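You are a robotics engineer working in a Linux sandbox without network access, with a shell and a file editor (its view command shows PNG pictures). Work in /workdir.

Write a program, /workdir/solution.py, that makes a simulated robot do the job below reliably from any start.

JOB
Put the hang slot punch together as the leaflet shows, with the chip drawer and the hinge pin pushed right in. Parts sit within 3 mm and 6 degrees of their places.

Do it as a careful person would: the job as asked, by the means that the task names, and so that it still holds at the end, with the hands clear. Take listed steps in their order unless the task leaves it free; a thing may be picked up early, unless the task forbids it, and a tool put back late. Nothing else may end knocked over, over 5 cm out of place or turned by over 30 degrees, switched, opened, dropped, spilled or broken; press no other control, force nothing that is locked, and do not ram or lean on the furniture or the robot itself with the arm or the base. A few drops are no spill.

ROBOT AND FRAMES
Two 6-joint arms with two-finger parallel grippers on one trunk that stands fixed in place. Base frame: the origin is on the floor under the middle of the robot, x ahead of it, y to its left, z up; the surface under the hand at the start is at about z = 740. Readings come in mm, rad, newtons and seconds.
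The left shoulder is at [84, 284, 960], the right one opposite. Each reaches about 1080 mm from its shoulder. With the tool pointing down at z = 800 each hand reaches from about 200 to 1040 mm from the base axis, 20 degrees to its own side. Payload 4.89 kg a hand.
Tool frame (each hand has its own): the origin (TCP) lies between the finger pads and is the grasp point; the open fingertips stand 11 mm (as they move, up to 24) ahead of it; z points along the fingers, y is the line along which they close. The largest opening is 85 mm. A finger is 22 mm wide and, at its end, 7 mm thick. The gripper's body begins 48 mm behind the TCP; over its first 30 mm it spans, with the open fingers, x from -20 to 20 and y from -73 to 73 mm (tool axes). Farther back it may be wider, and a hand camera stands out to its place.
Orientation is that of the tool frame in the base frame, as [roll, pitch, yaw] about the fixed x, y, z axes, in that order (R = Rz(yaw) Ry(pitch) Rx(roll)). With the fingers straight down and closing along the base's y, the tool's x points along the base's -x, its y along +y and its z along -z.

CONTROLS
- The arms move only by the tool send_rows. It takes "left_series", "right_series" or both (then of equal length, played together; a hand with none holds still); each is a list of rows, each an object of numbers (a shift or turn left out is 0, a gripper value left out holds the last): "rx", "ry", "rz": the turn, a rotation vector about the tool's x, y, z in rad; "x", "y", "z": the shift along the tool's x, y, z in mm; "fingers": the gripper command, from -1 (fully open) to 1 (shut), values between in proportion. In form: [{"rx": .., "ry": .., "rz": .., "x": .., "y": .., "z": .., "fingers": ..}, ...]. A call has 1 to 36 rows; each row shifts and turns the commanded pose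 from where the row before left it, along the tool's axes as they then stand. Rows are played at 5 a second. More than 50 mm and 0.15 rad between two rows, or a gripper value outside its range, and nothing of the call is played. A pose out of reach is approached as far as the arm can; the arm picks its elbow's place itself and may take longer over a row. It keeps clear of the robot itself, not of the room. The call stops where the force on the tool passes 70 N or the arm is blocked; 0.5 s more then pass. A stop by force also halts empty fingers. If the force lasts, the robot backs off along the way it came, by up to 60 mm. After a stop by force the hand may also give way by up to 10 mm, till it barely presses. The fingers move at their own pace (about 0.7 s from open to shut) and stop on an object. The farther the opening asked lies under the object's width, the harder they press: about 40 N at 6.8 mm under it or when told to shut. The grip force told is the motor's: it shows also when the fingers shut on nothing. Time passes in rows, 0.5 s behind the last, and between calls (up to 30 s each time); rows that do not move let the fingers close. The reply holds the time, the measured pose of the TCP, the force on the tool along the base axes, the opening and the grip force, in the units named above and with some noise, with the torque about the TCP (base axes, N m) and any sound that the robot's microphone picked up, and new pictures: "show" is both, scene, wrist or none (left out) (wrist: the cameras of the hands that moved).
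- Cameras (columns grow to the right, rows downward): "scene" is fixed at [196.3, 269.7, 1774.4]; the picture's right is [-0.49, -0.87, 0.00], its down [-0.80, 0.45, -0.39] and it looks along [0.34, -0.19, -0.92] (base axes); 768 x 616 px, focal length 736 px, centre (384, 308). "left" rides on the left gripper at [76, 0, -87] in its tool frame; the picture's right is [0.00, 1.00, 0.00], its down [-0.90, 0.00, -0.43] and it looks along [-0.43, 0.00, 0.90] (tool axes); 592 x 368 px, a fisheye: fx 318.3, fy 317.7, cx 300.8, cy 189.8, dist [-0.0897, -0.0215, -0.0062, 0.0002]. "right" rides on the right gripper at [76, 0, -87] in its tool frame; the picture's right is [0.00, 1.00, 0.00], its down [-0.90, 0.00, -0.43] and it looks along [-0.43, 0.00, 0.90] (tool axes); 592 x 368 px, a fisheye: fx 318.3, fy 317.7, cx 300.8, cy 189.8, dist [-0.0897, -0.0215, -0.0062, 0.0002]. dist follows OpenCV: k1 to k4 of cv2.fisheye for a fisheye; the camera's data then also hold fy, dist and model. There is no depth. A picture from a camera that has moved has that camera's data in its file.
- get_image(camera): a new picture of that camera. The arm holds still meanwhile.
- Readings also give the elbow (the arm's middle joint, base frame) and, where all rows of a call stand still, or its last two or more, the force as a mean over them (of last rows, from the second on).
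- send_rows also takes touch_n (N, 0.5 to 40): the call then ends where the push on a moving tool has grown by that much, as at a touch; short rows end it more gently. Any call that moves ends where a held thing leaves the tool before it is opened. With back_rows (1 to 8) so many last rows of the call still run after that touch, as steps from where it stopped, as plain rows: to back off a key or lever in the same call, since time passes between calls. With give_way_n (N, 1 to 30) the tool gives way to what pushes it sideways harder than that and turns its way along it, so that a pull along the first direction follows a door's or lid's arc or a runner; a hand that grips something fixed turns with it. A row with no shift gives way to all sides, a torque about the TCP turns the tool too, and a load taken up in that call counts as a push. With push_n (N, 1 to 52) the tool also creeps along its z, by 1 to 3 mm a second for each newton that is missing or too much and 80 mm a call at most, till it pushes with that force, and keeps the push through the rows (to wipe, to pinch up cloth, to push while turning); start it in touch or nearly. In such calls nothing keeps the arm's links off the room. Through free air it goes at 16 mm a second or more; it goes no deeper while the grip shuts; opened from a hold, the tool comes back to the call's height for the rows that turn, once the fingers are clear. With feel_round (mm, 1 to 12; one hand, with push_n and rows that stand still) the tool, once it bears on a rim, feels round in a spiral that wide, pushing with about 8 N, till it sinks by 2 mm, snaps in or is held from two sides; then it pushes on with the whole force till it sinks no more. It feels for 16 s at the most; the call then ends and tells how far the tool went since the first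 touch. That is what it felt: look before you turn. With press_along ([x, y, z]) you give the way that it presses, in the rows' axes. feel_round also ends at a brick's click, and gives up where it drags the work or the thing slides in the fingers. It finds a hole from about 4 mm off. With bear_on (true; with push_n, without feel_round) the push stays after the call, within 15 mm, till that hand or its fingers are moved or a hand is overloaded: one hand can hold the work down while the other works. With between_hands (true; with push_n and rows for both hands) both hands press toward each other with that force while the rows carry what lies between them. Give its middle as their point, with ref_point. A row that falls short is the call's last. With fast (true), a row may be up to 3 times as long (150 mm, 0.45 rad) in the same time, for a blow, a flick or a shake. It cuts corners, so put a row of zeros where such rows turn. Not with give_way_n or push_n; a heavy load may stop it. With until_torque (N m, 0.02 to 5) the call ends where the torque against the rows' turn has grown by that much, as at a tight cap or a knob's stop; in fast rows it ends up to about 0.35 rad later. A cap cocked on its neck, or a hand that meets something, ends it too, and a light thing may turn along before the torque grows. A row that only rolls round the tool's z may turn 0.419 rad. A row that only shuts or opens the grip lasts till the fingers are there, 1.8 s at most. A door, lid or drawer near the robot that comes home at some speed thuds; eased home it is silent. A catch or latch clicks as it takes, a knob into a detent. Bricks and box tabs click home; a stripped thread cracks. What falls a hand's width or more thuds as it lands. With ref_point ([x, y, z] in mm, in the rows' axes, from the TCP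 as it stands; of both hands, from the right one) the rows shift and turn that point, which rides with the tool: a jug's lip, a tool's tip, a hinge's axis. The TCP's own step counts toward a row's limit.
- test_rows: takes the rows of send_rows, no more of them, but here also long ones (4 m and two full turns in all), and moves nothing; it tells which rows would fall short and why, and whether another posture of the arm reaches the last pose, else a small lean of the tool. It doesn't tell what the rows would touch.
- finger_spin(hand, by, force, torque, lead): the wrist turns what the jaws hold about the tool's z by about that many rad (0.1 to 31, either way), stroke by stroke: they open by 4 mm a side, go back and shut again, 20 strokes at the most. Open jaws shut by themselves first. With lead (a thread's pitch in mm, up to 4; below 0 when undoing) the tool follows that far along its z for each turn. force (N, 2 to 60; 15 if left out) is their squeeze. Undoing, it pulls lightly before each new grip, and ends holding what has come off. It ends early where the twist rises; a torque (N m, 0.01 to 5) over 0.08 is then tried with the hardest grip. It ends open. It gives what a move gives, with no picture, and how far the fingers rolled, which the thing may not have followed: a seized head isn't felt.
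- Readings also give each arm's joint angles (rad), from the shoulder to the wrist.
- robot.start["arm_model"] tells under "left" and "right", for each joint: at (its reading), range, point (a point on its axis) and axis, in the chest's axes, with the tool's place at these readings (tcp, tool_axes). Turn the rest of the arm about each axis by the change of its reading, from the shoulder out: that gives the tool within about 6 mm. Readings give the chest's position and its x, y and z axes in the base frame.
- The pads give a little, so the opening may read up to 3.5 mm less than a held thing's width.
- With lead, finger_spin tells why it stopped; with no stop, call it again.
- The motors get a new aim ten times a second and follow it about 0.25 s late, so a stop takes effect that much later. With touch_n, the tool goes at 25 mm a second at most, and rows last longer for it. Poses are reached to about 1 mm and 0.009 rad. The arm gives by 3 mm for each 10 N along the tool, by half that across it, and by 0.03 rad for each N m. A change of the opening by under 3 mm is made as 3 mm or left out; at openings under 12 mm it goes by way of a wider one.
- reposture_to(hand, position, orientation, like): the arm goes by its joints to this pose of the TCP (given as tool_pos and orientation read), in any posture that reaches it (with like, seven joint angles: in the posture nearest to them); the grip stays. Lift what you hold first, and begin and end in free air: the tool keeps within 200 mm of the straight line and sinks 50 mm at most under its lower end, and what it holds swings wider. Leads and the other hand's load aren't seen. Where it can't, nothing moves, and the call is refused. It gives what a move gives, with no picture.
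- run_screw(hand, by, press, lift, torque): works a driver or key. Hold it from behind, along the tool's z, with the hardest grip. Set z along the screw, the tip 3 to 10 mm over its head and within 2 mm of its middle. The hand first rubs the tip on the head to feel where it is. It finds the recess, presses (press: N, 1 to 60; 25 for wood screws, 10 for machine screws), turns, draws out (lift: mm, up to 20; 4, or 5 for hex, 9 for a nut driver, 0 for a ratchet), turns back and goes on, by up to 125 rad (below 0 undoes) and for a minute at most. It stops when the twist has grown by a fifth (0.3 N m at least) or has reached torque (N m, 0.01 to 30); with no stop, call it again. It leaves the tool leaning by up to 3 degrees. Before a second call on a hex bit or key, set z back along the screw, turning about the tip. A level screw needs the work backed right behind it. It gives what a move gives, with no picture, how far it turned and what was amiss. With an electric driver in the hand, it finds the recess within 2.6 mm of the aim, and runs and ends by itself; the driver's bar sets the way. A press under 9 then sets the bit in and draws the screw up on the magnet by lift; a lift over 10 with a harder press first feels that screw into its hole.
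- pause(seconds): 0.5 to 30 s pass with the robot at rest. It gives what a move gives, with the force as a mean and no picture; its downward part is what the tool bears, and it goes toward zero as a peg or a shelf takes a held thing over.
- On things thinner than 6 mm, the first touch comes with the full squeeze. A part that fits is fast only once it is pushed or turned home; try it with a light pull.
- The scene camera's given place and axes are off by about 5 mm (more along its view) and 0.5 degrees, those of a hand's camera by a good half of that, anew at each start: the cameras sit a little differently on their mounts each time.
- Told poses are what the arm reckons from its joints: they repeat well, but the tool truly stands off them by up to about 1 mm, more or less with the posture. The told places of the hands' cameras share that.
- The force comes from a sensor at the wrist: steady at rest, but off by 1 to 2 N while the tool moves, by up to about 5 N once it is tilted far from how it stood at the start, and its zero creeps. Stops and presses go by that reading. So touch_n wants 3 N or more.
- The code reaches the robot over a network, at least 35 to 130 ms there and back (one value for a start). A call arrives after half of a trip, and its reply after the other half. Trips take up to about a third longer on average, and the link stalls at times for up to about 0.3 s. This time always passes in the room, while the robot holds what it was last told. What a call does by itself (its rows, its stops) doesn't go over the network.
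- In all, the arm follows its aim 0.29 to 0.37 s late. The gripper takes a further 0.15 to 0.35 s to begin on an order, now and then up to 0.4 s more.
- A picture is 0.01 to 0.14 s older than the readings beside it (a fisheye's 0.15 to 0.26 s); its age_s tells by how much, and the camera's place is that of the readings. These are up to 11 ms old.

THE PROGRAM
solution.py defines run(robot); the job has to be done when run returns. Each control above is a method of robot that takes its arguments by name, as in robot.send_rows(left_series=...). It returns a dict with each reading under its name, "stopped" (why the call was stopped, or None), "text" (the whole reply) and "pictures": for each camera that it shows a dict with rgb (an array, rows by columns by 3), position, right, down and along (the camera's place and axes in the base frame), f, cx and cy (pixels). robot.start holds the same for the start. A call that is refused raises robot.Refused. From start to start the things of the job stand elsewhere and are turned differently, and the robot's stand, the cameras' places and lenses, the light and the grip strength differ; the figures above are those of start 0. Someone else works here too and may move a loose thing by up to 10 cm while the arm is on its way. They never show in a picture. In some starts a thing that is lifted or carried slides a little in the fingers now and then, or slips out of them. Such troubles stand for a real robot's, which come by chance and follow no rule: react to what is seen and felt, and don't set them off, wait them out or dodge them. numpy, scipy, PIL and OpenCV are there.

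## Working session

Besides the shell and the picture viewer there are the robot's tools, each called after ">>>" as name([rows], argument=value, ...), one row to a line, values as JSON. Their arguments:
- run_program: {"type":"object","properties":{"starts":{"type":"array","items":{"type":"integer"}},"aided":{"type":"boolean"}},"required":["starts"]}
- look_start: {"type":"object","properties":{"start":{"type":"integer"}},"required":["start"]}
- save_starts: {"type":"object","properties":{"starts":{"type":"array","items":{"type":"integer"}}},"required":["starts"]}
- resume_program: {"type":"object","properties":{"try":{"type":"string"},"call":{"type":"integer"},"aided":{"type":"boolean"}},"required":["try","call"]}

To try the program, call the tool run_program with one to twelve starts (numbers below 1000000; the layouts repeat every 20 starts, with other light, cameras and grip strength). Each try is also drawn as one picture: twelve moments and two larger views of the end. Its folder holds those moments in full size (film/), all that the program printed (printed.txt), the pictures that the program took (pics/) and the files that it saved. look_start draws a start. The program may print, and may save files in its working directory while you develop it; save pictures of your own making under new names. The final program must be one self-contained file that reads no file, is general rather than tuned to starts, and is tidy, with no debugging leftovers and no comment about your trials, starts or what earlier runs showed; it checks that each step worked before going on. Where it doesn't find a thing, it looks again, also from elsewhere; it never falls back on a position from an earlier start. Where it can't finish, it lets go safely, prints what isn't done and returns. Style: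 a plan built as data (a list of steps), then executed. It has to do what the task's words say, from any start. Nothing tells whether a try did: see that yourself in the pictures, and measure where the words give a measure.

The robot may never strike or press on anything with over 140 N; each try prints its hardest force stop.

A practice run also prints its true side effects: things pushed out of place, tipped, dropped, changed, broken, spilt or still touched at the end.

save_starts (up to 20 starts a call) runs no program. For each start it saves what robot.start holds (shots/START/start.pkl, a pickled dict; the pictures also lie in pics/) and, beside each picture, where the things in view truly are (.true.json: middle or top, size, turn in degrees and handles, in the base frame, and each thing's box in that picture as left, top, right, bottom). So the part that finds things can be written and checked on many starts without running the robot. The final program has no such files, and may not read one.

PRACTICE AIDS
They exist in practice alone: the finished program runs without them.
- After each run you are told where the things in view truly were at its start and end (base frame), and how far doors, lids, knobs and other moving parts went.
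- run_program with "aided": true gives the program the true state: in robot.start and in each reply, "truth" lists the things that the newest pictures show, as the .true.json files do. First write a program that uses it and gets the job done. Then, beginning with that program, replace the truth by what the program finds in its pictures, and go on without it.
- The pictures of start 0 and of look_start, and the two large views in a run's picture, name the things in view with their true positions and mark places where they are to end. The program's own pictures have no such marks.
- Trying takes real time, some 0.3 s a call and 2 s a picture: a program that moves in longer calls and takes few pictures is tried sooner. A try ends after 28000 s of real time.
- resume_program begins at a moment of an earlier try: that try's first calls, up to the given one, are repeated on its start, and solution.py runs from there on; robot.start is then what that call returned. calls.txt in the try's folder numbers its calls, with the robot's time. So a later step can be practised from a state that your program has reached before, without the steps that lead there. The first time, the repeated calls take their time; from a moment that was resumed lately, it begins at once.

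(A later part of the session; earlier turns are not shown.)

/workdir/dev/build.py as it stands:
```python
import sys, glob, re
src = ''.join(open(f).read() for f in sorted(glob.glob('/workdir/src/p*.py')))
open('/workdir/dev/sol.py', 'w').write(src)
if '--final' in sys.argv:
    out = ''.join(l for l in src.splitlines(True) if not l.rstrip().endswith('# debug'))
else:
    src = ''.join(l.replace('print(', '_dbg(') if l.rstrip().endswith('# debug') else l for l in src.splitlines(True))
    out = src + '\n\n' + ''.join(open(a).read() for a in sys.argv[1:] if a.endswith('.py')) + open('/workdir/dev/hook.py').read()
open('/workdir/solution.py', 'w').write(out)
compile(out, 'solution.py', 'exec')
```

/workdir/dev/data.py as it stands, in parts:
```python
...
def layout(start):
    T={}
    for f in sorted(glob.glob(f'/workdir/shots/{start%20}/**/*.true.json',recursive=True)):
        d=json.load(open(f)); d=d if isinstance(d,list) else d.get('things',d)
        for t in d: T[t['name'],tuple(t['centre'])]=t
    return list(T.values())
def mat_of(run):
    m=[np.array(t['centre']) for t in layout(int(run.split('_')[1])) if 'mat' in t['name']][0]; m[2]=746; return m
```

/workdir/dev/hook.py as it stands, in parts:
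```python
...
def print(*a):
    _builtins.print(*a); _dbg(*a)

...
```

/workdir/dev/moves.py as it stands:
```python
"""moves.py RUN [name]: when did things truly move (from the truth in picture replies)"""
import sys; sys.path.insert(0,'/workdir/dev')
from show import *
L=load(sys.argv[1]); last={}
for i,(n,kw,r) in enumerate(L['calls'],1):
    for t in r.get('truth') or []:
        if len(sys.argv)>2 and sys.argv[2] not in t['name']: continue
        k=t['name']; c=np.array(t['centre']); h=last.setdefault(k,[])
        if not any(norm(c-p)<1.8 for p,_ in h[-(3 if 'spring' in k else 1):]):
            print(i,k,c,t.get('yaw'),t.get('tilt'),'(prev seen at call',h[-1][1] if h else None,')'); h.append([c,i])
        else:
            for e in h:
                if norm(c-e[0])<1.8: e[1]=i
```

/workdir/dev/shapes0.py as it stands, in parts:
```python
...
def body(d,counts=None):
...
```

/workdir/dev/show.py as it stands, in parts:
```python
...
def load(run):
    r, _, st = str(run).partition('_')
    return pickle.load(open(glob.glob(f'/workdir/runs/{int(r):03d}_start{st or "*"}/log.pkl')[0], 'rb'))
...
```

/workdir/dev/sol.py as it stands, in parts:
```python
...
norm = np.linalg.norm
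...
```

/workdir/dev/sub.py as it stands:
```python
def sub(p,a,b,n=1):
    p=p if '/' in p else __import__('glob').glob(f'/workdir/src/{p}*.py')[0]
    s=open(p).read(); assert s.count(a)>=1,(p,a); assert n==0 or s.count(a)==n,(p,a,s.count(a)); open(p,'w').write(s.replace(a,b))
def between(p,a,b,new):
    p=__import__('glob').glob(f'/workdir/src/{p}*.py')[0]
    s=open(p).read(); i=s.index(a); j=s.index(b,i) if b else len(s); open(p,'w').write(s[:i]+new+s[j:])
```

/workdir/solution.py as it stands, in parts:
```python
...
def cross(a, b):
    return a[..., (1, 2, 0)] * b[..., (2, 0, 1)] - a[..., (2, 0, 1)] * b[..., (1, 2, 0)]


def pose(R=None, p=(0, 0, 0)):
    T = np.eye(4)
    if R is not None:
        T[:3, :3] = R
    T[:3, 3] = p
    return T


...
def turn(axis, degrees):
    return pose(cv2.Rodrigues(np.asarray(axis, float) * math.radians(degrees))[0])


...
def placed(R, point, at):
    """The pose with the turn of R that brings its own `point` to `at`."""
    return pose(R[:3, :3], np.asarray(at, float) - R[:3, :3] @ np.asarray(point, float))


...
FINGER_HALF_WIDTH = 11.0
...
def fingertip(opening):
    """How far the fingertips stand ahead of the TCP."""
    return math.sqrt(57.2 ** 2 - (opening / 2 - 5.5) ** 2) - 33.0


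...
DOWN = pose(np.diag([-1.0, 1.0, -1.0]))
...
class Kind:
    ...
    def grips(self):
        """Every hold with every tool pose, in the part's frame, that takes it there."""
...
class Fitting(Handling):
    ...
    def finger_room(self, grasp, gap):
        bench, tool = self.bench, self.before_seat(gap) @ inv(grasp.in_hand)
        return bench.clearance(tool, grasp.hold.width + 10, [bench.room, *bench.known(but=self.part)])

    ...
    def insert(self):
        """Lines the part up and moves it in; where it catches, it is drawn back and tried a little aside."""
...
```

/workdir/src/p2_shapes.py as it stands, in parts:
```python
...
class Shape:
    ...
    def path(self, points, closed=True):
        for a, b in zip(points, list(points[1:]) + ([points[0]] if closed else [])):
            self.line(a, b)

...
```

```bash
cd /workdir; export OMP_NUM_THREADS=1 OPENBLAS_NUM_THREADS=1; grep -n "def mat_shape" -B6 -A42 src/p2_shapes.py; python3 - <<'E'
import sys; sys.path[:0]=['/workdir/dev','/workdir/tmp']
from data import *
for n in range(20):
    m=mat_of(f'0_{n}'); L=layout(n)
    t=[t for t in L if 'leaflet' in t['name']]
    P=[(round(t['centre'][0]-m[0]),round(t['centre'][1]-m[1]),t['name'].split()[-1]) for t in L if not any(w in t['name'] for w in('leaflet','mat','body'))]
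    print(n,m.round()[:2],[(np.array(t['centre'])-m).round()[:2].tolist()+[t['yaw']] for t in t], max(P), min(P))
E
```

```text
208-    return s.done()
209-
210-
211-MAT_HALF, MAT_THICKNESS = np.array([170.0, 400.0]), 6.0
212-
213-
214:def mat_shape(rim=True):
215-    """The mat with its wooden rests. Origin in the middle of its top."""
216-    s = Shape(gap=3.0)
217-    for xs, ys, top in (((-2.3, 60), (-199.5, -159.5), 14.7), ((-71, -45), (263, 307), 24.7),
218-                        ((-109, -65), (150, 190), 7.7), ((7, 45), (150, 190), 5.8)):
219-        for x in xs:
220-            s.box((x - 3, x + 3), ys, (0, top))
221-    for y in (-274, -318.7):
222-        s.box((-89, -71), (y - 4, y + 4), (0, 12))
223-    if rim:
224-        s.gap = 8.0
225-        s.path([(*(MAT_HALF * k), 0) for k in ((1, 1), (1, -1), (-1, -1), (-1, 1))])
226-    return s.done()
227-
228-
229-def room_shape():
230-    """Keep-out zones in the mat's frame: mat, table, the wall on the left, and the leaflet behind the mat."""
231-    s = Shape()
232-    s.block((-MAT_HALF[0], MAT_HALF[0]), (-MAT_HALF[1], MAT_HALF[1]), (-20, 0))
233-    s.block((-400, 600), (-900, 900), (-200, -MAT_THICKNESS))
234-    s.block((-900, 900), (612, 900), (-200, 1500))
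235-    s.solid([(x, y, z) for x, z in ((190, -6), (275, 270), (500, 270), (500, -6)) for y in (-330, 330)])
236-    return s.done()
237-
238-
239-CAMERA_IN_TOOL = pose(np.array([[0, 1, 0], [-0.9023, 0, -0.4311], [-0.4311, 0, 0.9023]]).T, (76, 0, -87))
240-FINGER_HALF_WIDTH = 11.0
241-FINGER_PROFILE = (      # how far up from the tip, how thick there, and half as wide
242-    (0, 7, 11), (5, 7, 11), (6, 12.5, 11), (34, 13, 11), (44, 28, 20), (51, 32, 20), (60, 32, 20))
243-
244-
245-def fingertip(opening):
246-    """How far the fingertips stand ahead of the TCP."""
247-    return math.sqrt(57.2 ** 2 - (opening / 2 - 5.5) ** 2) - 33.0
248-
249-
250-@lru_cache(None)
251-def gripper_shape(opening):
252-    """Fingers, body, camera and wrist in the tool frame; `skin` holds points on their surface."""
253-    s, tip, skin = Shape(), fingertip(opening), []
254-    ups, thicks, halves = zip(*FINGER_PROFILE)
255-    for k in (-1, 1):
256-        for pair in zip(FINGER_PROFILE, FINGER_PROFILE[1:]):
0 [532.  84.] [[325.0, -14.0, -92.0]] (120, -98, 'lever') (-124, -300, 'pin')
1 [482. -16.] [[338.0, 55.0, -84.0]] (92, 210, 'head') (-163, -243, 'drawer')
2 [432. -16.] [[326.0, -85.0, -79.0]] (59, -115, 'drawer') (-148, 271, 'spring')
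3 [532. -16.] [[315.0, 61.0, -87.0]] (118, -115, 'lever') (-163, 66, 'spring')
4 [482. -16.] [[294.0, -65.0, -92.0]] (71, -322, 'pin') (-168, -152, 'lever')
5 [582.  84.] [[319.0, 21.0, -86.0]] (101, 298, 'spring') (-164, 23, 'spring')
6 [482.  84.] [[305.0, -58.0, -85.0]] (132, 59, 'spring') (-173, 107, 'head')
7 [532.  34.] [[326.0, 85.0, -98.0]] (139, 84, 'spring') (-176, 1, 'head')
8 [432. -16.] [[327.0, 17.0, -95.0]] (149, 99, 'head') (-168, 173, 'spring')
9 [432.  34.] [[327.0, -16.0, -96.0]] (29, 384, 'head') (-143, -364, 'pin')
10 [532.  84.] [[335.0, -65.0, -103.0]] (70, -284, 'pin') (-127, -231, 'drawer')
11 [532. -16.] [[300.0, -23.0, -91.0]] (120, 135, 'lever') (-121, -96, 'drawer')
12 [482.  84.] [[318.0, 85.0, -94.0]] (63, 327, 'head') (-138, -266, 'drawer')
13 [532. -16.] [[291.0, -84.0, -90.0]] (118, 277, 'spring') (-120, -48, 'lever')
14 [382. -16.] [[327.0, -71.0, -84.0]] (124, -195, 'lever') (-155, -124, 'drawer')
15 [482.  34.] [[330.0, -35.0, -84.0]] (26, 170, 'block') (-173, -248, 'drawer')
16 [532. -16.] [[328.0, 63.0, -97.0]] (128, 267, 'spring') (-114, 226, 'spring')
17 [532. 134.] [] (118, 307, 'head') (-149, -289, 'drawer')
18 [532. -16.] [[313.0, -32.0, -91.0]] (92, 347, 'head') (-136, -183, 'drawer')
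19 [432.  84.] [[329.0, -20.0, -91.0]] (94, 347, 'spring') (-128, -393, 'pin')
```

```bash
cd /workdir; export OMP_NUM_THREADS=1 OPENBLAS_NUM_THREADS=1; cat > tmp/t72.py <<'E'
import pickle,glob,numpy as np
for d in sorted(glob.glob('/workdir/runs/01[0-7]_*/log.pkl')):
    L=pickle.load(open(d,'rb')); last={}; mat=None; held_since=-1; out=[]
    for i,(n,kw,r) in enumerate(L['calls']):
        w=[r.get(s+'_grip_force',0) or 0 for s in ('left','right')]
        if max(w)>10: held_since=i
        T=r.get('truth') or []
        for t in T:
            if 'mat' in t['name'] and mat is None: mat=np.array(t['centre'])
        for t in T:
            if 'spring' in t['name'] or 'mat' in t['name'] or 'leaf' in t['name']: continue
            c=np.array(t['centre']); k=t['name']
            if k in last:
                c0,y0,i0,t0=last[k]
                if np.linalg.norm(c-c0)>25 and c0[2]<760 and c[2]<760 and held_since<i0 and mat is not None:
                    out.append((k.split()[-1],(c0-mat)[:2].tolist(),(c-mat)[:2].tolist(),round(np.linalg.norm(c-c0)),y0,t['yaw'],t0,t['tilt'],i))
            last[k]=(c,t['yaw'],i,t['tilt'])
    if out: print(d.split('/')[-2],out)
E
python3 tmp/t72.py; grep -c "has moved" runs/01[0-7]_*/printed.txt | grep -v ":0"
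```

```text
013_start80 [('drawer', [-124.0, -184.0], [-63.0, -176.0], 62, 89.0, 82.0, 0, 0, 48)]
013_start87 [('pin', [-59.0, -398.0], [-56.0, -454.0], 56, -89.0, -88.0, 3, 57, 243)]
013_start96 [('drawer', [-39.0, -216.0], [-101.0, -185.0], 69, -88.0, -88.0, 0, 0, 57)]
015_start82 [('drawer', [59.0, -115.0], [-5.0, -134.0], 67, -8.0, -16.0, 0, 0, 58)]
016_start120 [('drawer', [-117.0, -185.0], [-67.0, -197.0], 51, 88.0, 90.0, 0, 0, 66), ('drawer', [-67.0, -197.0], [-31.0, -205.0], 37, 90.0, 89.0, 0, 0, 67)]
016_start122 [('drawer', [58.0, -115.0], [105.0, -113.0], 47, -9.0, -8.0, 0, 0, 109)]
runs/010_start20/printed.txt:1
runs/013_start82/printed.txt:1
runs/016_start129/printed.txt:1
runs/017_start132/printed.txt:1
```

```bash
cd /workdir; export OMP_NUM_THREADS=1 OPENBLAS_NUM_THREADS=1; python3 dev/names.py; sed -n 60,331p src/p3_vision.py
```

```text
undefined set()
attrs never set {'stride_tricks', 'uniform', 'get_image', 'equations', 'test_rows', 'sliding_window_view', 'Refused', 'default_rng', 'send_rows', 'normal'}
unused set() attrs unread set()
long lines [932, 1718, 1902, 1940]
        return np.stack([x * scale * self.focal[0] + self.middle[0], y * scale * self.focal[1] + self.middle[1]], -1)

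    def inside(self, pixels, field=0.9):
        u, v = pixels[..., 0], pixels[..., 1]
        ok = (u > 4) & (v > 4) & (u < self.size[0] - 5) & (v < self.size[1] - 5)
        return ok & ((u - self.middle[0]) ** 2 + (v - self.middle[1]) ** 2 < (field * self.focal[0]) ** 2)

    def sample(self, image, pixels):
        pixels = pixels.astype(np.float32)
        return cv2.remap(image, pixels[..., 0], pixels[..., 1], cv2.INTER_CUBIC, borderMode=cv2.BORDER_REPLICATE)

    @cached_property
    def field(self):
        return edge_field(self.soft, self.grain)

    def match(self, points, ahead):
        """How well the picture's edges run from each point toward the point just ahead of it."""
        pixels = self.project(points)
        dx, dy = np.moveaxis(self.project(ahead) - pixels, -1, 0)
        cos, sin = np.moveaxis(self.sample(self.field, pixels), -1, 0)
        return self.inside(pixels) * (cos * (dy * dy - dx * dx) - 2 * sin * dx * dy) / (dx * dx + dy * dy + 1e-12)

    def visible(self, shape, T, blockers=()):
        """The edge samples of a shape at pose T that this camera sees: points and tangents in the world."""
        eye = self.world[:3, 3]
        points, tangents = shape.outline(T, eye)
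        rays, keep = (points - eye) / norm(points - eye, axis=1)[:, None], self.inside(self.project(points))
        for other in blockers:
            if norm(cross(other.centre - eye, rays), axis=1).min(initial=np.inf) < other.shape.radius:
                keep[keep] = ~other.hides(points[keep], eye, -1.0 if other in self.grippers else 0.25)
        return points[keep], tangents[keep]

    def silhouette(self, things):
        mask, eye = np.zeros(self.rgb.shape[:2], np.uint8), self.world
        for corners in (apply(thing.world, solid) for thing in things for solid in thing.shape.solids):
            if (apply(inv(eye), corners)[:, 2] > 20).all():
                cv2.fillConvexPoly(mask, cv2.convexHull(np.int32(np.round(self.project(corners)))), 1)
        return mask

    def covered(self, things=()):
        """A mask of the pixels that show the grippers or these things."""
        return cv2.dilate(self.silhouette([*things, *self.grippers]), np.ones((5, 5), np.uint8))

    def sparkle(self, things):
        """For each pixel, how much fine contrast there is in every direction at once, off these things' edges."""
        grey = np.log(self.soft + 8).mean(2)
        free = cv2.erode(np.float32(self.novelty(things) > 0.9), np.ones((3, 3), np.uint8))
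        gx, gy = (free * cv2.Sobel(grey, cv2.CV_32F, *d) / 8 for d in ((1, 0), (0, 1)))
        xx, yy, xy = (blur(product, 1.6) for product in (gx * gx, gy * gy, gx * gy))
        return np.sqrt(np.maximum((xx + yy) / 2 - np.hypot((xx - yy) / 2, xy), 0))

    def shows(self, point):
        pixel = self.project(point)
        return self.inside(pixel) and not self.covered()[int(pixel[1]), int(pixel[0])]

    def novelty(self, things):
        """For each pixel, how much an edge there counts: not at all on the grippers, little on these things' edges."""
        weights = np.ones(self.rgb.shape[:2], np.float32)
        for thing in things:
            points, tangents = self.visible(thing.shape, thing.world, [t for t in things if t is not thing])
            ends = np.stack([points + k * thing.shape.gap * tangents for k in (-0.6, 0.6)], 1)
            cv2.polylines(weights, np.int32(np.round(self.project(ends))), False, 0.35, 4)
        return weights * (1 - self.covered())

    def edges(self, points, tangents, reach):
        """Looks across each sample for an edge: its normal, distance (px) and weight."""
        pixels = self.project(points)
        along = self.project(points + 0.1 * tangents) - pixels
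        along /= norm(along, axis=1)[:, None]
        normals = along[:, ::-1] * (-1, 1)
        steps = np.arange(-reach - 1.5, reach + 1.6, 0.5)
        across = pixels[:, None] + steps[:, None] * normals[:, None]
        profile = sum(self.sample(self.soft, across + k * along[:, None]) for k in (-1, 0, 1)) / 3
        slope, steps = norm(profile[:, 4:] - profile[:, :-4], axis=2) / 2, steps[3:-3]
        before, here, after = slope[:, :-2], slope[:, 1:-1], slope[:, 2:]
        peak = (here >= before) & (here > after) & (here > 1.5 * self.grain)
        best = np.arange(len(points)), (peak * np.sqrt(here) * np.exp(-1.4 * (steps / reach) ** 2)).argmax(1)
        a, b, c = before[best], here[best], after[best]
        offset = steps[best[1]] + 0.25 * (a - c) / np.minimum(a - 2 * b + c, -1e-6)
        return normals, offset * peak[best], np.minimum(b / (4 * self.grain + 4), 1) * peak[best]


ROUGH, FINE = (9, 7, 5, 4, 3, 2, 2), (4, 3, 2, 2)     # how far (px) each round of a fit looks for an edge
FEWEST = 40                                             # edge samples; seeing fewer counts against a fit


def free_frames(things, views):
    frames = [f for t in things for f in t.chain()] + [f for v in views for f in (v.mount, v.shake)]
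    return [f for f in dict.fromkeys(frames) if f.slack is not None]


def fit(things, views, reaches=ROUGH, blockers=()):
    """Adjusts every frame with slack till the things' edges lie on the pictures' edges.

    Leaves in each thing's `score` the share of its visible edges that were found in place,
    and in `scores` that share view by view."""
    free = {f: 6 * i for i, f in enumerate(free_frames(things, views))}
    firmness = np.concatenate([np.array(f.slack, float) ** -2 for f in free])
    for reach in reaches:
        H = np.diag(firmness)
        pull = -firmness * np.concatenate([to_twist(inv(f.prior) @ f.T) for f in free])
        for thing in things:
            found, seen = np.zeros((2, len(views)))
            for k, view in enumerate(views):
                others = [t for t in dict.fromkeys((*things, *blockers, *view.grippers)) if t is not thing]
                points, tangents = view.visible(thing.shape, thing.world, others)
                if not len(points):
                    continue
                normals, offsets, weights = view.edges(points, tangents, reach)
                found[k], seen[k] = weights @ np.exp(-offsets ** 2), len(points)
                pixels = view.project(points + 0.01 * np.array([0 * X, X, Y, Z])[:, None])
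                gain = ((pixels[1:] - pixels[0]) * normals).sum(2).T / 0.01
                links = [(f, f.world, 1) for f in thing.chain()]
                links += [(view.mount, view.told @ view.mount.T, -1), (view.shake, view.world, -1)]
                J = np.zeros((len(points), len(pull)))
                for frame, T, sign in links:
                    if frame in free:
                        g = sign * gain @ T[:3, :3]
                        J[:, free[frame]:free[frame] + 6] = np.c_[g, cross(apply(inv(T), points), g)]
                weights = weights / (1 + (offsets / max(0.6, reach / 3)) ** 2) ** 2
                H += J.T @ (J * weights[:, None])
                pull += J.T @ (weights * offsets)
            thing.score, thing.scores = found.sum() / max(seen.sum(), FEWEST), found / np.maximum(seen, FEWEST)
        step = np.linalg.solve(H, pull)
        for frame, i in free.items():
            frame.T = frame.T @ from_twist(step[i:i + 6])
    return things[0].score


def best_fit(thing, frame, starts, views, reaches, blockers=()):
    """Fits the thing from several start poses of `frame`, and keeps the best."""
    frames, results = free_frames([thing], views), []
    fresh = [f.T for f in frames]
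    for start in starts:
        for f, T in zip(frames, fresh):
            f.T = T
        frame.T = frame.prior = start
        results.append((fit([thing], views, reaches, blockers), thing.scores, start, [f.T for f in frames]))
    thing.score, thing.scores, frame.prior, poses = max(results, key=lambda r: r[0])
    for f, T in zip(frames, poses):
        f.T = T
    return thing.score


def refit(thing, frame, spans, views, blockers=(), keep=3):
    """Fits a thing that may have moved: first searches `frame` over `spans` (3 mm, 3 rad values) for good starts."""
    frame.T = frame.prior
    before, spans, random = frame.world, np.array(spans, float), np.random.default_rng(0)
    samples = []
    for view in views:
        others = [b for b in (*blockers, *view.grippers) if b is not thing]
        points, tangents = view.visible(thing.shape, thing.world, others)
        if len(points):
            every = 1 + len(points) // 110
            samples.append((view, [apply(inv(before), p[::every]) for p in (points, points + 0.1 * tangents)]))
    twists = random.uniform(-1, 1, (1200, 6)) * spans
    for jitter in (0.2, 0.1, 0.05, 0):
        turns, total = Rotation.from_rotvec(twists[:, 3:]).as_matrix().transpose(0, 2, 1), np.zeros(len(twists))
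        for view, pair in samples:
            total += view.match(*(apply(before, p @ turns + twists[:, None, :3]) for p in pair)).sum(1)
        elite = twists[np.argsort(-total)[:50]]
        twists = np.repeat(elite, 10, 0) + random.normal(0, jitter, (500, 6)) * spans
    starts, lever = [np.zeros(6)], np.r_[1, 1, 1, [thing.shape.radius] * 3]
    for twist in elite:
        if len(starts) <= keep and all(norm((twist - other) * lever) > min(2.5, lever[3] / 12) for other in starts):
            starts.append(twist)
    return best_fit(thing, frame, [frame.prior @ from_twist(twist) for twist in starts], views, (5,) + FINE, blockers)


def lattice(centre, half, cell):
    """A level grid of points round `centre`; rows run along y, columns along x."""
    xs, ys = (np.arange(-int(h / cell), int(h / cell) + 1) * cell for h in half)
    return centre + np.stack([*np.meshgrid(xs, ys), np.zeros((len(ys), len(xs)))], -1)


def edge_field(image, grain):
    """An image's edges, as the cosine and sine of twice the direction across them."""
    image = cv2.medianBlur(image, 3)
    gx, gy = (cv2.Sobel(image, cv2.CV_32F, *d) / 8 for d in ((1, 0), (0, 1)))
    field = np.stack([(gx * gx - gy * gy).sum(2), 2 * (gx * gy).sum(2)], -1)
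    field /= ((gx * gx + gy * gy).sum(2) + (3 * grain + 2) ** 2)[..., None]
    return blur(field, 1.5)


@dataclass(eq=False)
class Guess:
    score: float
    T: np.ndarray
    unusual: bool = False


def propose(shape, stances, views, novelties, spot, spread):
    """Poses within `spread` of a spot on the ground, each with how well its outline matches the views."""
    cell = float(np.clip(shape.radius / 28, 0.7, 2.0))
    n, centre, windows, guesses = int(spread / cell), spot + 12 * Z, [], []
    grid = lattice(centre, [1.3 * shape.radius + spread + 12] * 2, cell)
    for view, novelty in zip(views, novelties):
        pixels = view.project(grid)
        field = edge_field(view.sample(view.soft, pixels), view.grain)
        field *= (view.inside(pixels) * view.sample(novelty, pixels))[..., None]
        windows.append(np.lib.stride_tricks.sliding_window_view(field, (2 * n + 1,) * 2, (0, 1)))
    for stance in stances:
        for yaw in stance.yaws:
            T = placed(turn(Z, yaw) @ stance.pose, shape.centre, centre)
            T[2, 3] += spot[2] - apply(T, shape.corners)[:, 2].min()
            total, count = 0, 0
            for view, window in zip(views, windows):
                eye = view.world[:3, 3]
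                points, tangents = shape.outline(T, eye)
                a, b = ((eye + (p - eye) * ((centre[2] - eye[2]) / (p[:, 2:] - eye[2])))[::2, :2]
                        for p in (points, points + tangents))
                twice = 2 * np.arctan2(*(b - a).T[::-1])
                i, j = np.clip(np.round((a - grid[0, 0, :2]) / cell).astype(int) - n, 0, len(window) - 1).T
                total = total - np.tensordot(np.c_[np.cos(twice), np.sin(twice)].astype(np.float32), window[j, i], 2)
                count += len(a)
            j, i = np.unravel_index(total.argmax(), total.shape)
            guesses.append(Guess(total.max() / count, shift(((i - n) * cell, (j - n) * cell, 0)) @ T, stance.unusual))
    return guesses


def best_guesses(guesses, keep):
    """The best guesses that differ clearly from one another."""
    best = []
    for guess in sorted(guesses, key=lambda g: -g.score):
        if len(best) < keep and all(apart(other.T, guess.T, 30) > 13 for other in best):
            best.append(guess)
    return best


def blur(image, sigma):
    return cv2.GaussianBlur(image, (0, 0), sigma)


class Chart:
    """One view laid out on a grid over the table. For each point: whether it is `seen`, how `odd` it is against
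    the even colour of its zone, how `busy` it is, and its `tint` (red and blue over green) against the first zone."""

    def __init__(self, view, grid, zones, things):
        pixels = view.project(grid)
        self.seen = view.inside(pixels, 0.8) & (view.sample(view.covered(things), pixels) == 0)
        self.seen &= (self.seen & zones[0]).sum() > 200
        sharp = np.log(view.sample(view.soft, pixels).clip(0) + 8)
        image, rest, grounds = cv2.medianBlur(sharp, 3), np.zeros_like(sharp), []
        for zone in (self.seen & zone for zone in zones):
            if zone.sum() > 200:
                grounds.append(np.median(image[zone], 0))
                shade, even = image - grounds[-1], 0
                for sigma, tolerance in ((25, 0.34), (12, 0.17), (8, 0.1)):
                    plain = (zone & (norm(shade - even, axis=2) < tolerance)).astype(np.float32)
                    even = blur(shade * plain[..., None], sigma) / (blur(plain, sigma)[..., None] + 1e-3)
                rest[zone] = (shade - even)[zone]
        grey, image = rest.mean(2), image - (grounds[0] if grounds else 0)
        self.odd = np.clip(np.hypot(grey / 0.08, norm(rest - grey[..., None], axis=2) / 0.035) - 0.6, 0, 1)
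        self.busy = np.clip(blur((sharp - blur(sharp, 1.2)).mean(2) ** 2, 1.2) ** 0.5 / 0.04 - 0.5, 0, 1)
        self.tint = image[..., ::2] - image[..., 1:2]


def blobness(image, sigma):
    """How much each place is a round blob of about this size, rather than a strip or an edge."""
    xx, yy, xy = (cv2.Sobel(blur(image, sigma), cv2.CV_32F, *d) / 4 for d in ((2, 0), (0, 2), (1, 1)))
    return -sigma ** 2 * ((xx + yy) / 2 + np.hypot((xx - yy) / 2, xy))


def peaks(image, count, least, spacing):
    """The rows and columns of an image's highest places, at least `spacing` apart."""
    image, found = image.astype(np.float32), []
    while len(found) < count and image.max() > least:
        found.append(np.unravel_index(image.argmax(), image.shape))
        cv2.circle(image, (int(found[-1][1]), int(found[-1][0])), round(spacing), -1e9, -1)
    return found
```

```bash
cd /workdir; export OMP_NUM_THREADS=1 OPENBLAS_NUM_THREADS=1; python3 dev/build.py --final; awk 'length>120{print FILENAME": "FNR": "$0}' solution.py
```

```text
solution.py: 931:             grips.append((hold, pose(np.transpose([cross(y, z), y, z]), hold.point + z * (hold.depth - fingertip(hold.width)))))
solution.py: 1704:         """Takes the part so that it can go in, after moving it or its neighbour if need be. False if it is in already."""
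solution.py: 1882:         return self.body.T @ placed(turn(X, 15) @ turn(Z, 90) @ DOWN, (-FINGER_HALF_WIDTH, 0, fingertip(0)), (x, butt, z))
solution.py: 1919:         short = next((gap for gap in np.arange(7, step.enough, 2) if self.finger_room(self.grasp, gap) > 2), step.enough - 2)
```

```bash
cd /workdir; export OMP_NUM_THREADS=1 OPENBLAS_NUM_THREADS=1; python3 - <<'E'
import sys; sys.path.insert(0,'/workdir/dev')
from sub import *
sub('p5', '''            grips.append((hold, pose(np.transpose([cross(y, z), y, z]), hold.point + z * (hold.depth - fingertip(hold.width)))))
''', '''            tcp = hold.point + z * (hold.depth - fingertip(hold.width))
            grips.append((hold, pose(np.transpose([cross(y, z), y, z]), tcp)))
''')
sub('p8', '''"""Takes the part so that it can go in, after moving it or its neighbour if need be. False if it is in already."""''',
 '''"""Takes the part so that it can go in, first moving it or its neighbour if need be. False if it is in."""''')
sub('p8', '''        return self.body.T @ placed(turn(X, 15) @ turn(Z, 90) @ DOWN, (-FINGER_HALF_WIDTH, 0, fingertip(0)), (x, butt, z))
''', '''        return self.body.T @ placed(turn(X, 15) @ turn(Z, 90) @ DOWN, (-FINGER_HALF_WIDTH, 0, fingertip(0)),
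                                    (x, butt, z))
''')
sub('p8', '''        short = next((gap for gap in np.arange(7, step.enough, 2) if self.finger_room(self.grasp, gap) > 2), step.enough - 2)
''', '''        roomy = (gap for gap in range(7, step.enough, 2) if self.finger_room(self.grasp, gap) > 2)
        short = next(roomy, step.enough - 2)
''')
sub('p8', "range(7, step.enough, 2)", "np.arange(7, step.enough, 2)")
E
python3 dev/build.py --final; awk 'length>120' solution.py; python3 dev/build.py; python3 dev/names.py
```

```text
undefined set()
attrs never set {'Refused', 'stride_tricks', 'test_rows', 'default_rng', 'uniform', 'equations', 'send_rows', 'get_image', 'normal', 'sliding_window_view'}
unused set() attrs unread set()
long lines []
```

>>> run_program(starts=[136,144,145,146,147,148,149,150,151,152,153,156], aided=true)

```text
start 136: the program ran to its end; ended at 684 s after 372 calls; force stops 0; side effects: none; picture: runs/019_start136/film.png
truly, at the start (base frame, mm): chip drawer middle [493.0, -232.0, 754.0], turned -88.0 degrees; die plate middle [444.0, 154.0, 756.0], turned -90.0 degrees; guide block middle [558.0, 154.0, 757.0], turned -90.0 degrees; return spring middle [418.0, 210.0, 754.0], turned -1.0 degrees; return spring middle [660.0, 251.0, 754.0], turned 7.0 degrees; punch head middle [500.0, 401.0, 751.0], turned -142.0 degrees; slot punch lever middle [527.0, -128.0, 753.0], turned -112.0 degrees; hinge pin middle [452.0, -392.0, 751.0], turned -21.0 degrees; slot punch body middle [574.0, -16.0, 781.0], turned -90.0 degrees; grey work mat middle [532.0, -16.0, 755.0], turned -90.0 degrees; punch leaflet middle [860.0, 47.0, 873.0], turned -97.0 degrees
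truly, at the end (base frame, mm): chip drawer middle [555.0, -27.0, 756.0], turned -91.0 degrees; die plate middle [566.0, -15.0, 768.0], turned -90.0 degrees; guide block middle [569.0, -15.0, 775.0], turned -90.0 degrees; punch head middle [575.0, -15.0, 791.0], turned -90.0 degrees; slot punch lever middle [575.0, -16.0, 808.0], turned -90.0 degrees; hinge pin middle [620.0, -23.0, 806.0], turned -91.0 degrees
The punch is put together.
cpu 62 pictures 84

start 144: the program ran to its end; ended at 730 s after 399 calls; force stops 0; side effects: none; picture: runs/019_start144/film.png
truly, at the start (base frame, mm): chip drawer middle [336.0, -278.0, 754.0], turned -167.0 degrees; die plate middle [394.0, 154.0, 756.0], turned -90.0 degrees; guide block middle [508.0, 154.0, 757.0], turned -90.0 degrees; return spring middle [434.0, -12.0, 754.0], turned -171.0 degrees; return spring middle [365.0, 85.0, 754.0], turned 9.0 degrees; punch head middle [375.0, 280.0, 754.0], turned 124.0 degrees; slot punch lever middle [314.0, -168.0, 753.0], turned 6.0 degrees; hinge pin middle [553.0, -338.0, 751.0], turned 178.0 degrees; slot punch body middle [524.0, -16.0, 781.0], turned -90.0 degrees; punch leaflet middle [776.0, -81.0, 873.0], turned -92.0 degrees; grey work mat middle [482.0, -16.0, 755.0], turned -90.0 degrees
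truly, at the end (base frame, mm): chip drawer middle [505.0, -23.0, 756.0], turned -91.0 degrees; die plate middle [516.0, -11.0, 768.0], turned -91.0 degrees; guide block middle [520.0, -11.0, 775.0], turned -91.0 degrees; return spring middle [529.0, 6.0, 788.0], turned 17.0 degrees; punch head middle [525.0, -11.0, 791.0], turned -91.0 degrees; slot punch lever middle [525.0, -11.0, 808.0], turned -91.0 degrees; hinge pin middle [570.0, -19.0, 806.0], turned -91.0 degrees
chip drawer: the fingers missed the chip drawer
The punch is put together.
cpu 78 pictures 94

start 145: the program ran to its end; ended at 761 s after 412 calls; force stops 0; side effects: none; picture: runs/019_start145/film.png
truly, at the start (base frame, mm): chip drawer middle [496.0, -114.0, 754.0], turned -116.0 degrees; die plate middle [494.0, 254.0, 756.0], turned -90.0 degrees; guide block middle [608.0, 254.0, 757.0], turned -90.0 degrees; return spring middle [418.0, 107.0, 754.0], turned -39.0 degrees; return spring middle [683.0, 382.0, 754.0], turned -68.0 degrees; punch head middle [589.0, 492.0, 753.0], turned -66.0 degrees; slot punch lever middle [634.0, -120.0, 761.0], turned 179.0 degrees; hinge pin middle [585.0, -268.0, 751.0], turned 126.0 degrees; slot punch body middle [624.0, 84.0, 781.0], turned -90.0 degrees; grey work mat middle [582.0, 84.0, 755.0], turned -90.0 degrees; punch leaflet middle [901.0, 105.0, 873.0], turned -86.0 degrees
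truly, at the end (base frame, mm): chip drawer middle [605.0, 79.0, 756.0], turned -92.0 degrees; die plate middle [616.0, 92.0, 768.0], turned -92.0 degrees; guide block middle [620.0, 92.0, 775.0], turned -91.0 degrees; punch head middle [625.0, 91.0, 791.0], turned -92.0 degrees; slot punch lever middle [624.0, 91.0, 808.0], turned -92.0 degrees; hinge pin middle [670.0, 83.0, 806.0], turned -91.0 degrees
chip drawer: the chip drawer has moved
The punch is put together.
cpu 76 pictures 97

start 146: the program ran to its end; ended at 647 s after 351 calls; force stops 0; side effects: none; picture: runs/019_start146/film.png
truly, at the start (base frame, mm): chip drawer middle [422.0, -22.0, 754.0], turned 96.0 degrees; die plate middle [394.0, 254.0, 756.0], turned -90.0 degrees; guide block middle [508.0, 254.0, 757.0], turned -90.0 degrees; return spring middle [465.0, 256.0, 754.0], turned 8.0 degrees; return spring middle [614.0, 143.0, 754.0], turned -45.0 degrees; punch head middle [309.0, 191.0, 754.0], turned -179.0 degrees; slot punch lever middle [384.0, -332.0, 751.0], turned -76.0 degrees; hinge pin middle [339.0, -111.0, 749.0], turned 176.0 degrees; slot punch body middle [524.0, 84.0, 781.0], turned -90.0 degrees; punch leaflet middle [787.0, 26.0, 873.0], turned -85.0 degrees; grey work mat middle [482.0, 84.0, 755.0], turned -90.0 degrees
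truly, at the end (base frame, mm): chip drawer middle [506.0, 79.0, 756.0], turned -90.0 degrees; die plate middle [516.0, 92.0, 768.0], turned -90.0 degrees; guide block middle [520.0, 91.0, 775.0], turned -91.0 degrees; return spring middle [528.0, 109.0, 788.0], turned -57.0 degrees; punch head middle [525.0, 91.0, 791.0], turned -90.0 degrees; slot punch lever middle [525.0, 92.0, 808.0], turned -91.0 degrees; hinge pin middle [571.0, 84.0, 806.0], turned -90.0 degrees
The punch is put together.
cpu 58 pictures 81

start 147: the program ran to its end; ended at 687 s after 368 calls; force stops 0; side effects: none; picture: runs/019_start147/film.png
truly, at the start (base frame, mm): chip drawer middle [532.0, -274.0, 754.0], turned -60.0 degrees; die plate middle [444.0, 204.0, 756.0], turned -90.0 degrees; guide block middle [558.0, 204.0, 757.0], turned -90.0 degrees; return spring middle [671.0, 118.0, 754.0], turned 32.0 degrees; return spring middle [533.0, 323.0, 754.0], turned -61.0 degrees; punch head middle [356.0, 35.0, 752.0], turned 105.0 degrees; slot punch lever middle [445.0, -125.0, 753.0], turned 147.0 degrees; hinge pin middle [473.0, -364.0, 749.0], turned -89.0 degrees; slot punch body middle [574.0, 34.0, 781.0], turned -90.0 degrees; grey work mat middle [532.0, 34.0, 755.0], turned -90.0 degrees; punch leaflet middle [858.0, 119.0, 873.0], turned -98.0 degrees
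truly, at the end (base frame, mm): chip drawer middle [555.0, 26.0, 756.0], turned -91.0 degrees; die plate middle [565.0, 38.0, 768.0], turned -90.0 degrees; guide block middle [570.0, 38.0, 775.0], turned -90.0 degrees; return spring middle [579.0, 56.0, 788.0], turned -65.0 degrees; punch head middle [575.0, 38.0, 791.0], turned -90.0 degrees; slot punch lever middle [574.0, 38.0, 808.0], turned -90.0 degrees; hinge pin middle [620.0, 31.0, 806.0], turned -91.0 degrees
The punch is put together.
cpu 65 pictures 87

start 148: the program ran to its end; ended at 658 s after 371 calls; force stops 0; side effects: none; picture: runs/019_start148/film.png
truly, at the start (base frame, mm): chip drawer middle [394.0, -137.0, 754.0], turned -144.0 degrees; die plate middle [344.0, 154.0, 756.0], turned -90.0 degrees; guide block middle [458.0, 154.0, 757.0], turned -90.0 degrees; return spring middle [264.0, 157.0, 754.0], turned 43.0 degrees; return spring middle [372.0, 3.0, 754.0], turned 100.0 degrees; punch head middle [581.0, 83.0, 754.0], turned -131.0 degrees; slot punch lever middle [563.0, -149.0, 753.0], turned -171.0 degrees; hinge pin middle [391.0, -284.0, 751.0], turned 137.0 degrees; punch leaflet middle [759.0, 1.0, 873.0], turned -95.0 degrees; slot punch body middle [474.0, -16.0, 781.0], turned -90.0 degrees; grey work mat middle [432.0, -16.0, 755.0], turned -90.0 degrees
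truly, at the end (base frame, mm): chip drawer middle [456.0, -26.0, 756.0], turned -91.0 degrees; die plate middle [466.0, -14.0, 768.0], turned -91.0 degrees; guide block middle [470.0, -15.0, 775.0], turned -91.0 degrees; return spring middle [480.0, 2.0, 788.0], turned 43.0 degrees; punch head middle [475.0, -14.0, 791.0], turned -91.0 degrees; slot punch lever middle [475.0, -14.0, 808.0], turned -91.0 degrees; hinge pin middle [521.0, -23.0, 806.0], turned -91.0 degrees
The punch is put together.
cpu 59 pictures 87

start 149: the program ran to its end; ended at 720 s after 377 calls; force stops 0; side effects: none; picture: runs/019_start149/film.png
truly, at the start (base frame, mm): chip drawer middle [332.0, -86.0, 754.0], turned 69.0 degrees; die plate middle [344.0, 204.0, 756.0], turned -90.0 degrees; guide block middle [458.0, 204.0, 757.0], turned -90.0 degrees; return spring middle [381.0, 368.0, 754.0], turned -164.0 degrees; return spring middle [304.0, 292.0, 754.0], turned -117.0 degrees; punch head middle [461.0, 418.0, 754.0], turned -92.0 degrees; slot punch lever middle [457.0, -250.0, 753.0], turned -75.0 degrees; hinge pin middle [289.0, -330.0, 751.0], turned 43.0 degrees; slot punch body middle [474.0, 34.0, 781.0], turned -90.0 degrees; punch leaflet middle [759.0, 18.0, 873.0], turned -96.0 degrees; grey work mat middle [432.0, 34.0, 755.0], turned -90.0 degrees
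truly, at the end (base frame, mm): chip drawer middle [455.0, 24.0, 756.0], turned -91.0 degrees; die plate middle [465.0, 37.0, 768.0], turned -91.0 degrees; guide block middle [470.0, 36.0, 775.0], turned -91.0 degrees; punch head middle [475.0, 36.0, 791.0], turned -91.0 degrees; slot punch lever middle [475.0, 37.0, 808.0], turned -91.0 degrees; hinge pin middle [520.0, 28.0, 806.0], turned -91.0 degrees
hinge pin: the right arm was stopped: stopped in row 27 (right hand): the held thing left the tool; the commanded pose is now the measured one
The punch is put together.
cpu 76 pictures 86

start 150: the program ran to its end; ended at 863 s after 471 calls; force stops 0; side effects: none; picture: runs/019_start150/film.png
truly, at the start (base frame, mm): chip drawer middle [405.0, -147.0, 754.0], turned -140.0 degrees; die plate middle [444.0, 254.0, 756.0], turned -90.0 degrees; guide block middle [558.0, 254.0, 757.0], turned -90.0 degrees; return spring middle [541.0, 428.0, 754.0], turned 106.0 degrees; return spring middle [576.0, 186.0, 754.0], turned 128.0 degrees; punch head middle [450.0, 387.0, 765.0], turned -79.0 degrees; slot punch lever middle [442.0, -338.0, 750.0], turned 1.0 degrees; hinge pin middle [602.0, -200.0, 751.0], turned -116.0 degrees; slot punch body middle [574.0, 84.0, 781.0], turned -90.0 degrees; grey work mat middle [532.0, 84.0, 755.0], turned -90.0 degrees; punch leaflet middle [867.0, 19.0, 873.0], turned -103.0 degrees
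truly, at the end (base frame, mm): chip drawer middle [556.0, 78.0, 756.0], turned -91.0 degrees; die plate middle [567.0, 90.0, 768.0], turned -91.0 degrees; guide block middle [571.0, 90.0, 775.0], turned -91.0 degrees; punch head middle [576.0, 90.0, 791.0], turned -91.0 degrees; slot punch lever middle [576.0, 90.0, 808.0], turned -91.0 degrees; hinge pin middle [621.0, 82.0, 806.0], turned -91.0 degrees
chip drawer: the chip drawer has moved
return spring: the left arm was stopped: stopped in row 4 (left hand): the held thing left the tool; the commanded pose is now the measured one
The punch is put together.
cpu 87 pictures 112

start 151: the program ran to its end; ended at 814 s after 416 calls; force stops 0; side effects: none; picture: runs/019_start151/film.png
truly, at the start (base frame, mm): chip drawer middle [411.0, -112.0, 754.0], turned 4.0 degrees; die plate middle [444.0, 154.0, 756.0], turned -90.0 degrees; guide block middle [558.0, 154.0, 757.0], turned -90.0 degrees; return spring middle [441.0, 55.0, 754.0], turned 132.0 degrees; return spring middle [532.0, 397.0, 745.0], turned 0.0 degrees; punch head middle [604.0, 280.0, 754.0], turned -104.0 degrees; slot punch lever middle [652.0, 119.0, 753.0], turned 36.0 degrees; hinge pin middle [468.0, -176.0, 751.0], turned 30.0 degrees; slot punch body middle [574.0, -16.0, 781.0], turned -90.0 degrees; punch leaflet middle [832.0, -39.0, 873.0], turned -91.0 degrees; grey work mat middle [532.0, -16.0, 755.0], turned -90.0 degrees
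truly, at the end (base frame, mm): chip drawer middle [555.0, -25.0, 756.0], turned -92.0 degrees; die plate middle [566.0, -13.0, 768.0], turned -92.0 degrees; guide block middle [570.0, -13.0, 775.0], turned -92.0 degrees; punch head middle [575.0, -13.0, 791.0], turned -92.0 degrees; slot punch lever middle [575.0, -13.0, 808.0], turned -92.0 degrees; hinge pin middle [620.0, -21.0, 806.0], turned -92.0 degrees
chip drawer: the chip drawer has moved
return spring: the fingers missed the return spring
The punch is put together.
cpu 94 pictures 97

start 152: the program ran to its end; ended at 717 s after 400 calls; force stops 0; side effects: none; picture: runs/019_start152/film.png
truly, at the start (base frame, mm): chip drawer middle [345.0, -182.0, 754.0], turned -97.0 degrees; die plate middle [394.0, 254.0, 756.0], turned -90.0 degrees; guide block middle [508.0, 254.0, 757.0], turned -90.0 degrees; return spring middle [419.0, 162.0, 754.0], turned 27.0 degrees; return spring middle [375.0, 383.0, 754.0], turned -71.0 degrees; punch head middle [545.0, 411.0, 754.0], turned -47.0 degrees; slot punch lever middle [495.0, -184.0, 753.0], turned 75.0 degrees; hinge pin middle [500.0, -281.0, 751.0], turned -179.0 degrees; slot punch body middle [524.0, 84.0, 781.0], turned -90.0 degrees; punch leaflet middle [800.0, 169.0, 873.0], turned -94.0 degrees; grey work mat middle [482.0, 84.0, 755.0], turned -90.0 degrees
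truly, at the end (base frame, mm): chip drawer middle [505.0, 78.0, 756.0], turned -92.0 degrees; die plate middle [516.0, 91.0, 768.0], turned -92.0 degrees; guide block middle [520.0, 90.0, 775.0], turned -92.0 degrees; return spring middle [530.0, 107.0, 788.0], turned -68.0 degrees; punch head middle [525.0, 90.0, 791.0], turned -92.0 degrees; slot punch lever middle [525.0, 91.0, 808.0], turned -92.0 degrees; hinge pin middle [571.0, 82.0, 806.0], turned -92.0 degrees
punch head: the left arm was stopped: stopped in row 9 (left hand): the held thing left the tool; the commanded pose is now the measured one
slot punch lever: the right arm was stopped: stopped in row 14 (right hand): the held thing left the tool; the commanded pose is now the measured one
The punch is put together.
cpu 68 pictures 91

start 153: the program ran to its end; ended at 664 s after 360 calls; force stops 0; side effects: none; picture: runs/019_start153/film.png
truly, at the start (base frame, mm): chip drawer middle [584.0, -304.0, 754.0], turned -6.0 degrees; die plate middle [444.0, 154.0, 756.0], turned -90.0 degrees; guide block middle [558.0, 154.0, 757.0], turned -90.0 degrees; return spring middle [650.0, 261.0, 754.0], turned -63.0 degrees; return spring middle [447.0, 213.0, 754.0], turned -101.0 degrees; punch head middle [544.0, 342.0, 754.0], turned -123.0 degrees; slot punch lever middle [412.0, -64.0, 753.0], turned 83.0 degrees; hinge pin middle [426.0, -421.0, 749.0], turned 169.0 degrees; slot punch body middle [574.0, -16.0, 781.0], turned -90.0 degrees; grey work mat middle [532.0, -16.0, 755.0], turned -90.0 degrees; punch leaflet middle [823.0, -100.0, 873.0], turned -90.0 degrees
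truly, at the end (base frame, mm): chip drawer middle [556.0, -21.0, 756.0], turned -91.0 degrees; die plate middle [567.0, -9.0, 768.0], turned -91.0 degrees; guide block middle [571.0, -9.0, 775.0], turned -91.0 degrees; return spring middle [580.0, 8.0, 788.0], turned -117.0 degrees; punch head middle [576.0, -9.0, 791.0], turned -91.0 degrees; slot punch lever middle [576.0, -9.0, 808.0], turned -91.0 degrees; hinge pin middle [621.0, -17.0, 806.0], turned -91.0 degrees
The punch is put together.
cpu 57 pictures 83

start 156: the program ran to its end; ended at 701 s after 374 calls; force stops 0; side effects: none; picture: runs/019_start156/film.png
truly, at the start (base frame, mm): chip drawer middle [493.0, -232.0, 754.0], turned -88.0 degrees; die plate middle [444.0, 154.0, 756.0], turned -90.0 degrees; guide block middle [558.0, 154.0, 757.0], turned -90.0 degrees; return spring middle [418.0, 210.0, 754.0], turned -1.0 degrees; return spring middle [660.0, 251.0, 754.0], turned 7.0 degrees; punch head middle [500.0, 401.0, 751.0], turned -142.0 degrees; slot punch lever middle [527.0, -128.0, 753.0], turned -112.0 degrees; hinge pin middle [452.0, -392.0, 751.0], turned -21.0 degrees; slot punch body middle [574.0, -16.0, 781.0], turned -90.0 degrees; grey work mat middle [532.0, -16.0, 755.0], turned -90.0 degrees; punch leaflet middle [860.0, 47.0, 873.0], turned -97.0 degrees
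truly, at the end (base frame, mm): chip drawer middle [555.0, -22.0, 756.0], turned -90.0 degrees; die plate middle [565.0, -10.0, 768.0], turned -90.0 degrees; guide block middle [569.0, -10.0, 775.0], turned -90.0 degrees; return spring middle [578.0, 6.0, 788.0], turned 25.0 degrees; punch head middle [574.0, -10.0, 791.0], turned -91.0 degrees; slot punch lever middle [574.0, -9.0, 808.0], turned -90.0 degrees; hinge pin middle [620.0, -18.0, 806.0], turned -90.0 degrees
The punch is put together.
cpu 65 pictures 84
```

```bash
cd /workdir; export OMP_NUM_THREADS=1 OPENBLAS_NUM_THREADS=1; grep -n "fingers missed" -B6 -A10 runs/019_start144/debug.txt | cut -c1-190; python3 dev/moves.py 19_144 drawer | head -6; echo -----; grep -n "fingers missed" -B6 -A14 runs/019_start151/debug.txt | cut -c1-190; python3 dev/moves.py 19_151 spring | head -20
```

```text
44-[56]     return spring [577.  28. 753.] 0.32 
45-[56] == chip drawer
46-[63] found chip drawer [ 337.8 -276.7  754.1] [0.    0.003 1.   ] -78 [0.65 0.68] 0.66
47-[64]    grasp cost 54.5
48-[66] pick right [ 301.8 -284.   772.4] [-0.04  0.2   0.  ] 12 (0, -82.3, 9) 41.8 moved [0.3 0.6 0.8] [0.65 0.68 0.65]
49-[71] grip 0.0 32.3 [ 0.3 -0.4  0.6] [ 0.125  0.    -0.108  0.     0.004  0.   ]
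50:[71] chip drawer: the fingers missed the chip drawer
51-[73] == clearing the left hand
52-[73] == clearing the right hand
53-[74] == chip drawer
54-[80] found die plate [394.  153.9 755.6] [ 0.004 -0.002  1.   ] 0 [0.7  0.67] 0.68
55-[80]    neighbour return spring [364.7  87.8 753.3] [365.   84.9 753.6] 0.88
56-[86] found guide block [507.8 154.1 757.1] [-0.002  0.001  1.   ] 0 [0.78 0.72] 0.74
57-[92] found return spring [434.  -12.1 753.5] [ 0. -0.  1.] 21 [0.72 0.66] 0.93
58-[99] found chip drawer [ 316.1 -276.4  768.3] [ 1.    -0.009  0.021] 23 [0.57 0.24] 0.22
59-[105]        chip drawer [ 421. -224.  745.] 0.17 [ 394. -229.  754.] 0.61 cover 0.93
60-[105]        chip drawer [ 371. -234.  745.] 0.094 [ 394. -229.  754.] 0.61 cover 0.93
1 chip drawer [ 336. -278.  754.] -167.0 0 (prev seen at call None )
65 chip drawer [ 357. -260.  755.] -168.0 0 (prev seen at call 64 )
66 chip drawer [ 359. -258.  755.] -168.0 0 (prev seen at call 65 )
67 chip drawer [ 393. -230.  754.] -168.0 0 (prev seen at call 66 )
120 chip drawer [ 504. -111.  785.] -91.0 1 (prev seen at call 119 )
121 chip drawer [ 504. -111.  761.] -91.0 1 (prev seen at call 120 )
-----
113-[255] found return spring [534.5 389.6 744.6] [-1.    -0.002 -0.002] -133 [0.54 0.46] 0.64
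114-[255]    grasp cost inf
115-[255]    grasp cost inf
116-[256]    grasp cost 146.9
117-[258] pick left [534.4 397.6 765.8] [-0.  0.  0.] 88 (0, 0, 7.8) 35.6 moved [-0.4 -0.1  0. ] [0.54 0.48 0.52]
118-[263] grip 10.8 26.0 [0.5 0.6 0.9] [ 0.055  0.     0.104  0.     0.002 -0.   ]
119:[263] return spring: the fingers missed the return spring
120-[265] == clearing the left hand
121-[266] == clearing the right hand
122-[266] == return spring
123-[272] found return spring [535.1 396.3 744.3] [-1. -0. -0.] 100 [0.57 0.46] 0.68
124-[273]    grasp cost 103.4
125-[275] pick left [535.  381.9 763.8] [ 0.94 -0.01  0.  ] -90 (0, 0, 9) 31.6 moved [-0. -0. -0.] [0.56 0.46 0.42]
126-[281] grip 11.2 25.8 [-1.5  0.3 -0.7] [ 0.307 -0.    -0.382  0.    -0.001 -0.   ]
127-[287]   measure [0.56 0.46 0.42] slip [0. 0. 0. 0. 0. 0.] body [0.71 0.69] [573.43  -15.255 745.209   0.002   0.      0.008]
128-[290]   off [  0.176   0.349 -10.015  -0.001  -0.005   0.002] left [-0.418  0.627  1.313  0.001  0.005 -0.002]
129-[291]   gap 18.9 force [0.  3.3 0.6] [ 0.5 -1.  -0.2] free
130-[292]   gap 4.8 force [0.3 2.7 1. ] [ 0.5 -0.9 -0.4] STOP
131-[296]   track return spring [0.62 0.39 0.3  0.25 0.19 0.17] [-0.067  0.777  0.429  0.004 -0.027 -0.002]
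132-[296]   inspect return spring 0.62 [0.32 0.13] [0.429 0.78  0.028] [0.64 0.69] [573.305 -15.222 745.313   0.002   0.001   0.01 ]
133-[296] == punch head
1 return spring [441.  55. 754.] 132.0 0 (prev seen at call None )
1 return spring [532. 397. 745.] 0.0 90 (prev seen at call 1 )
233 return spring [577. -32. 839.] 138.0 0 (prev seen at call 232 )
234 return spring [577. -32. 824.] 138.0 0 (prev seen at call 233 )
239 return spring [578. -32. 816.] 138.0 0 (prev seen at call 238 )
242 return spring [577. -33. 808.] 138.0 0 (prev seen at call 241 )
243 return spring [577. -33. 788.] 138.0 0 (prev seen at call 242 )
251 return spring [532. 397. 745.] 0.0 90 (prev seen at call 251 )
263 return spring [535. 397. 746.] -1.0 92 (prev seen at call 262 )
282 return spring [575.   1. 845.] 116.0 179 (prev seen at call 281 )
283 return spring [577. -33. 788.] 138.0 0 (prev seen at call 282 )
283 return spring [575.   1. 823.] 116.0 179 (prev seen at call 283 )
288 return spring [575.   1. 815.] 116.0 179 (prev seen at call 287 )
291 return spring [575.   2. 805.] 116.0 179 (prev seen at call 290 )
292 return spring [577. -33. 788.] 138.0 0 (prev seen at call 291 )
292 return spring [575.   2. 791.] 116.0 179 (prev seen at call 292 )
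293 return spring [576.   3. 788.] 114.0 180 (prev seen at call 292 )
398 return spring [578. -31. 788.] 138.0 1 (prev seen at call 337 )
399 return spring [578. -29. 788.] 138.0 1 (prev seen at call 398 )
```

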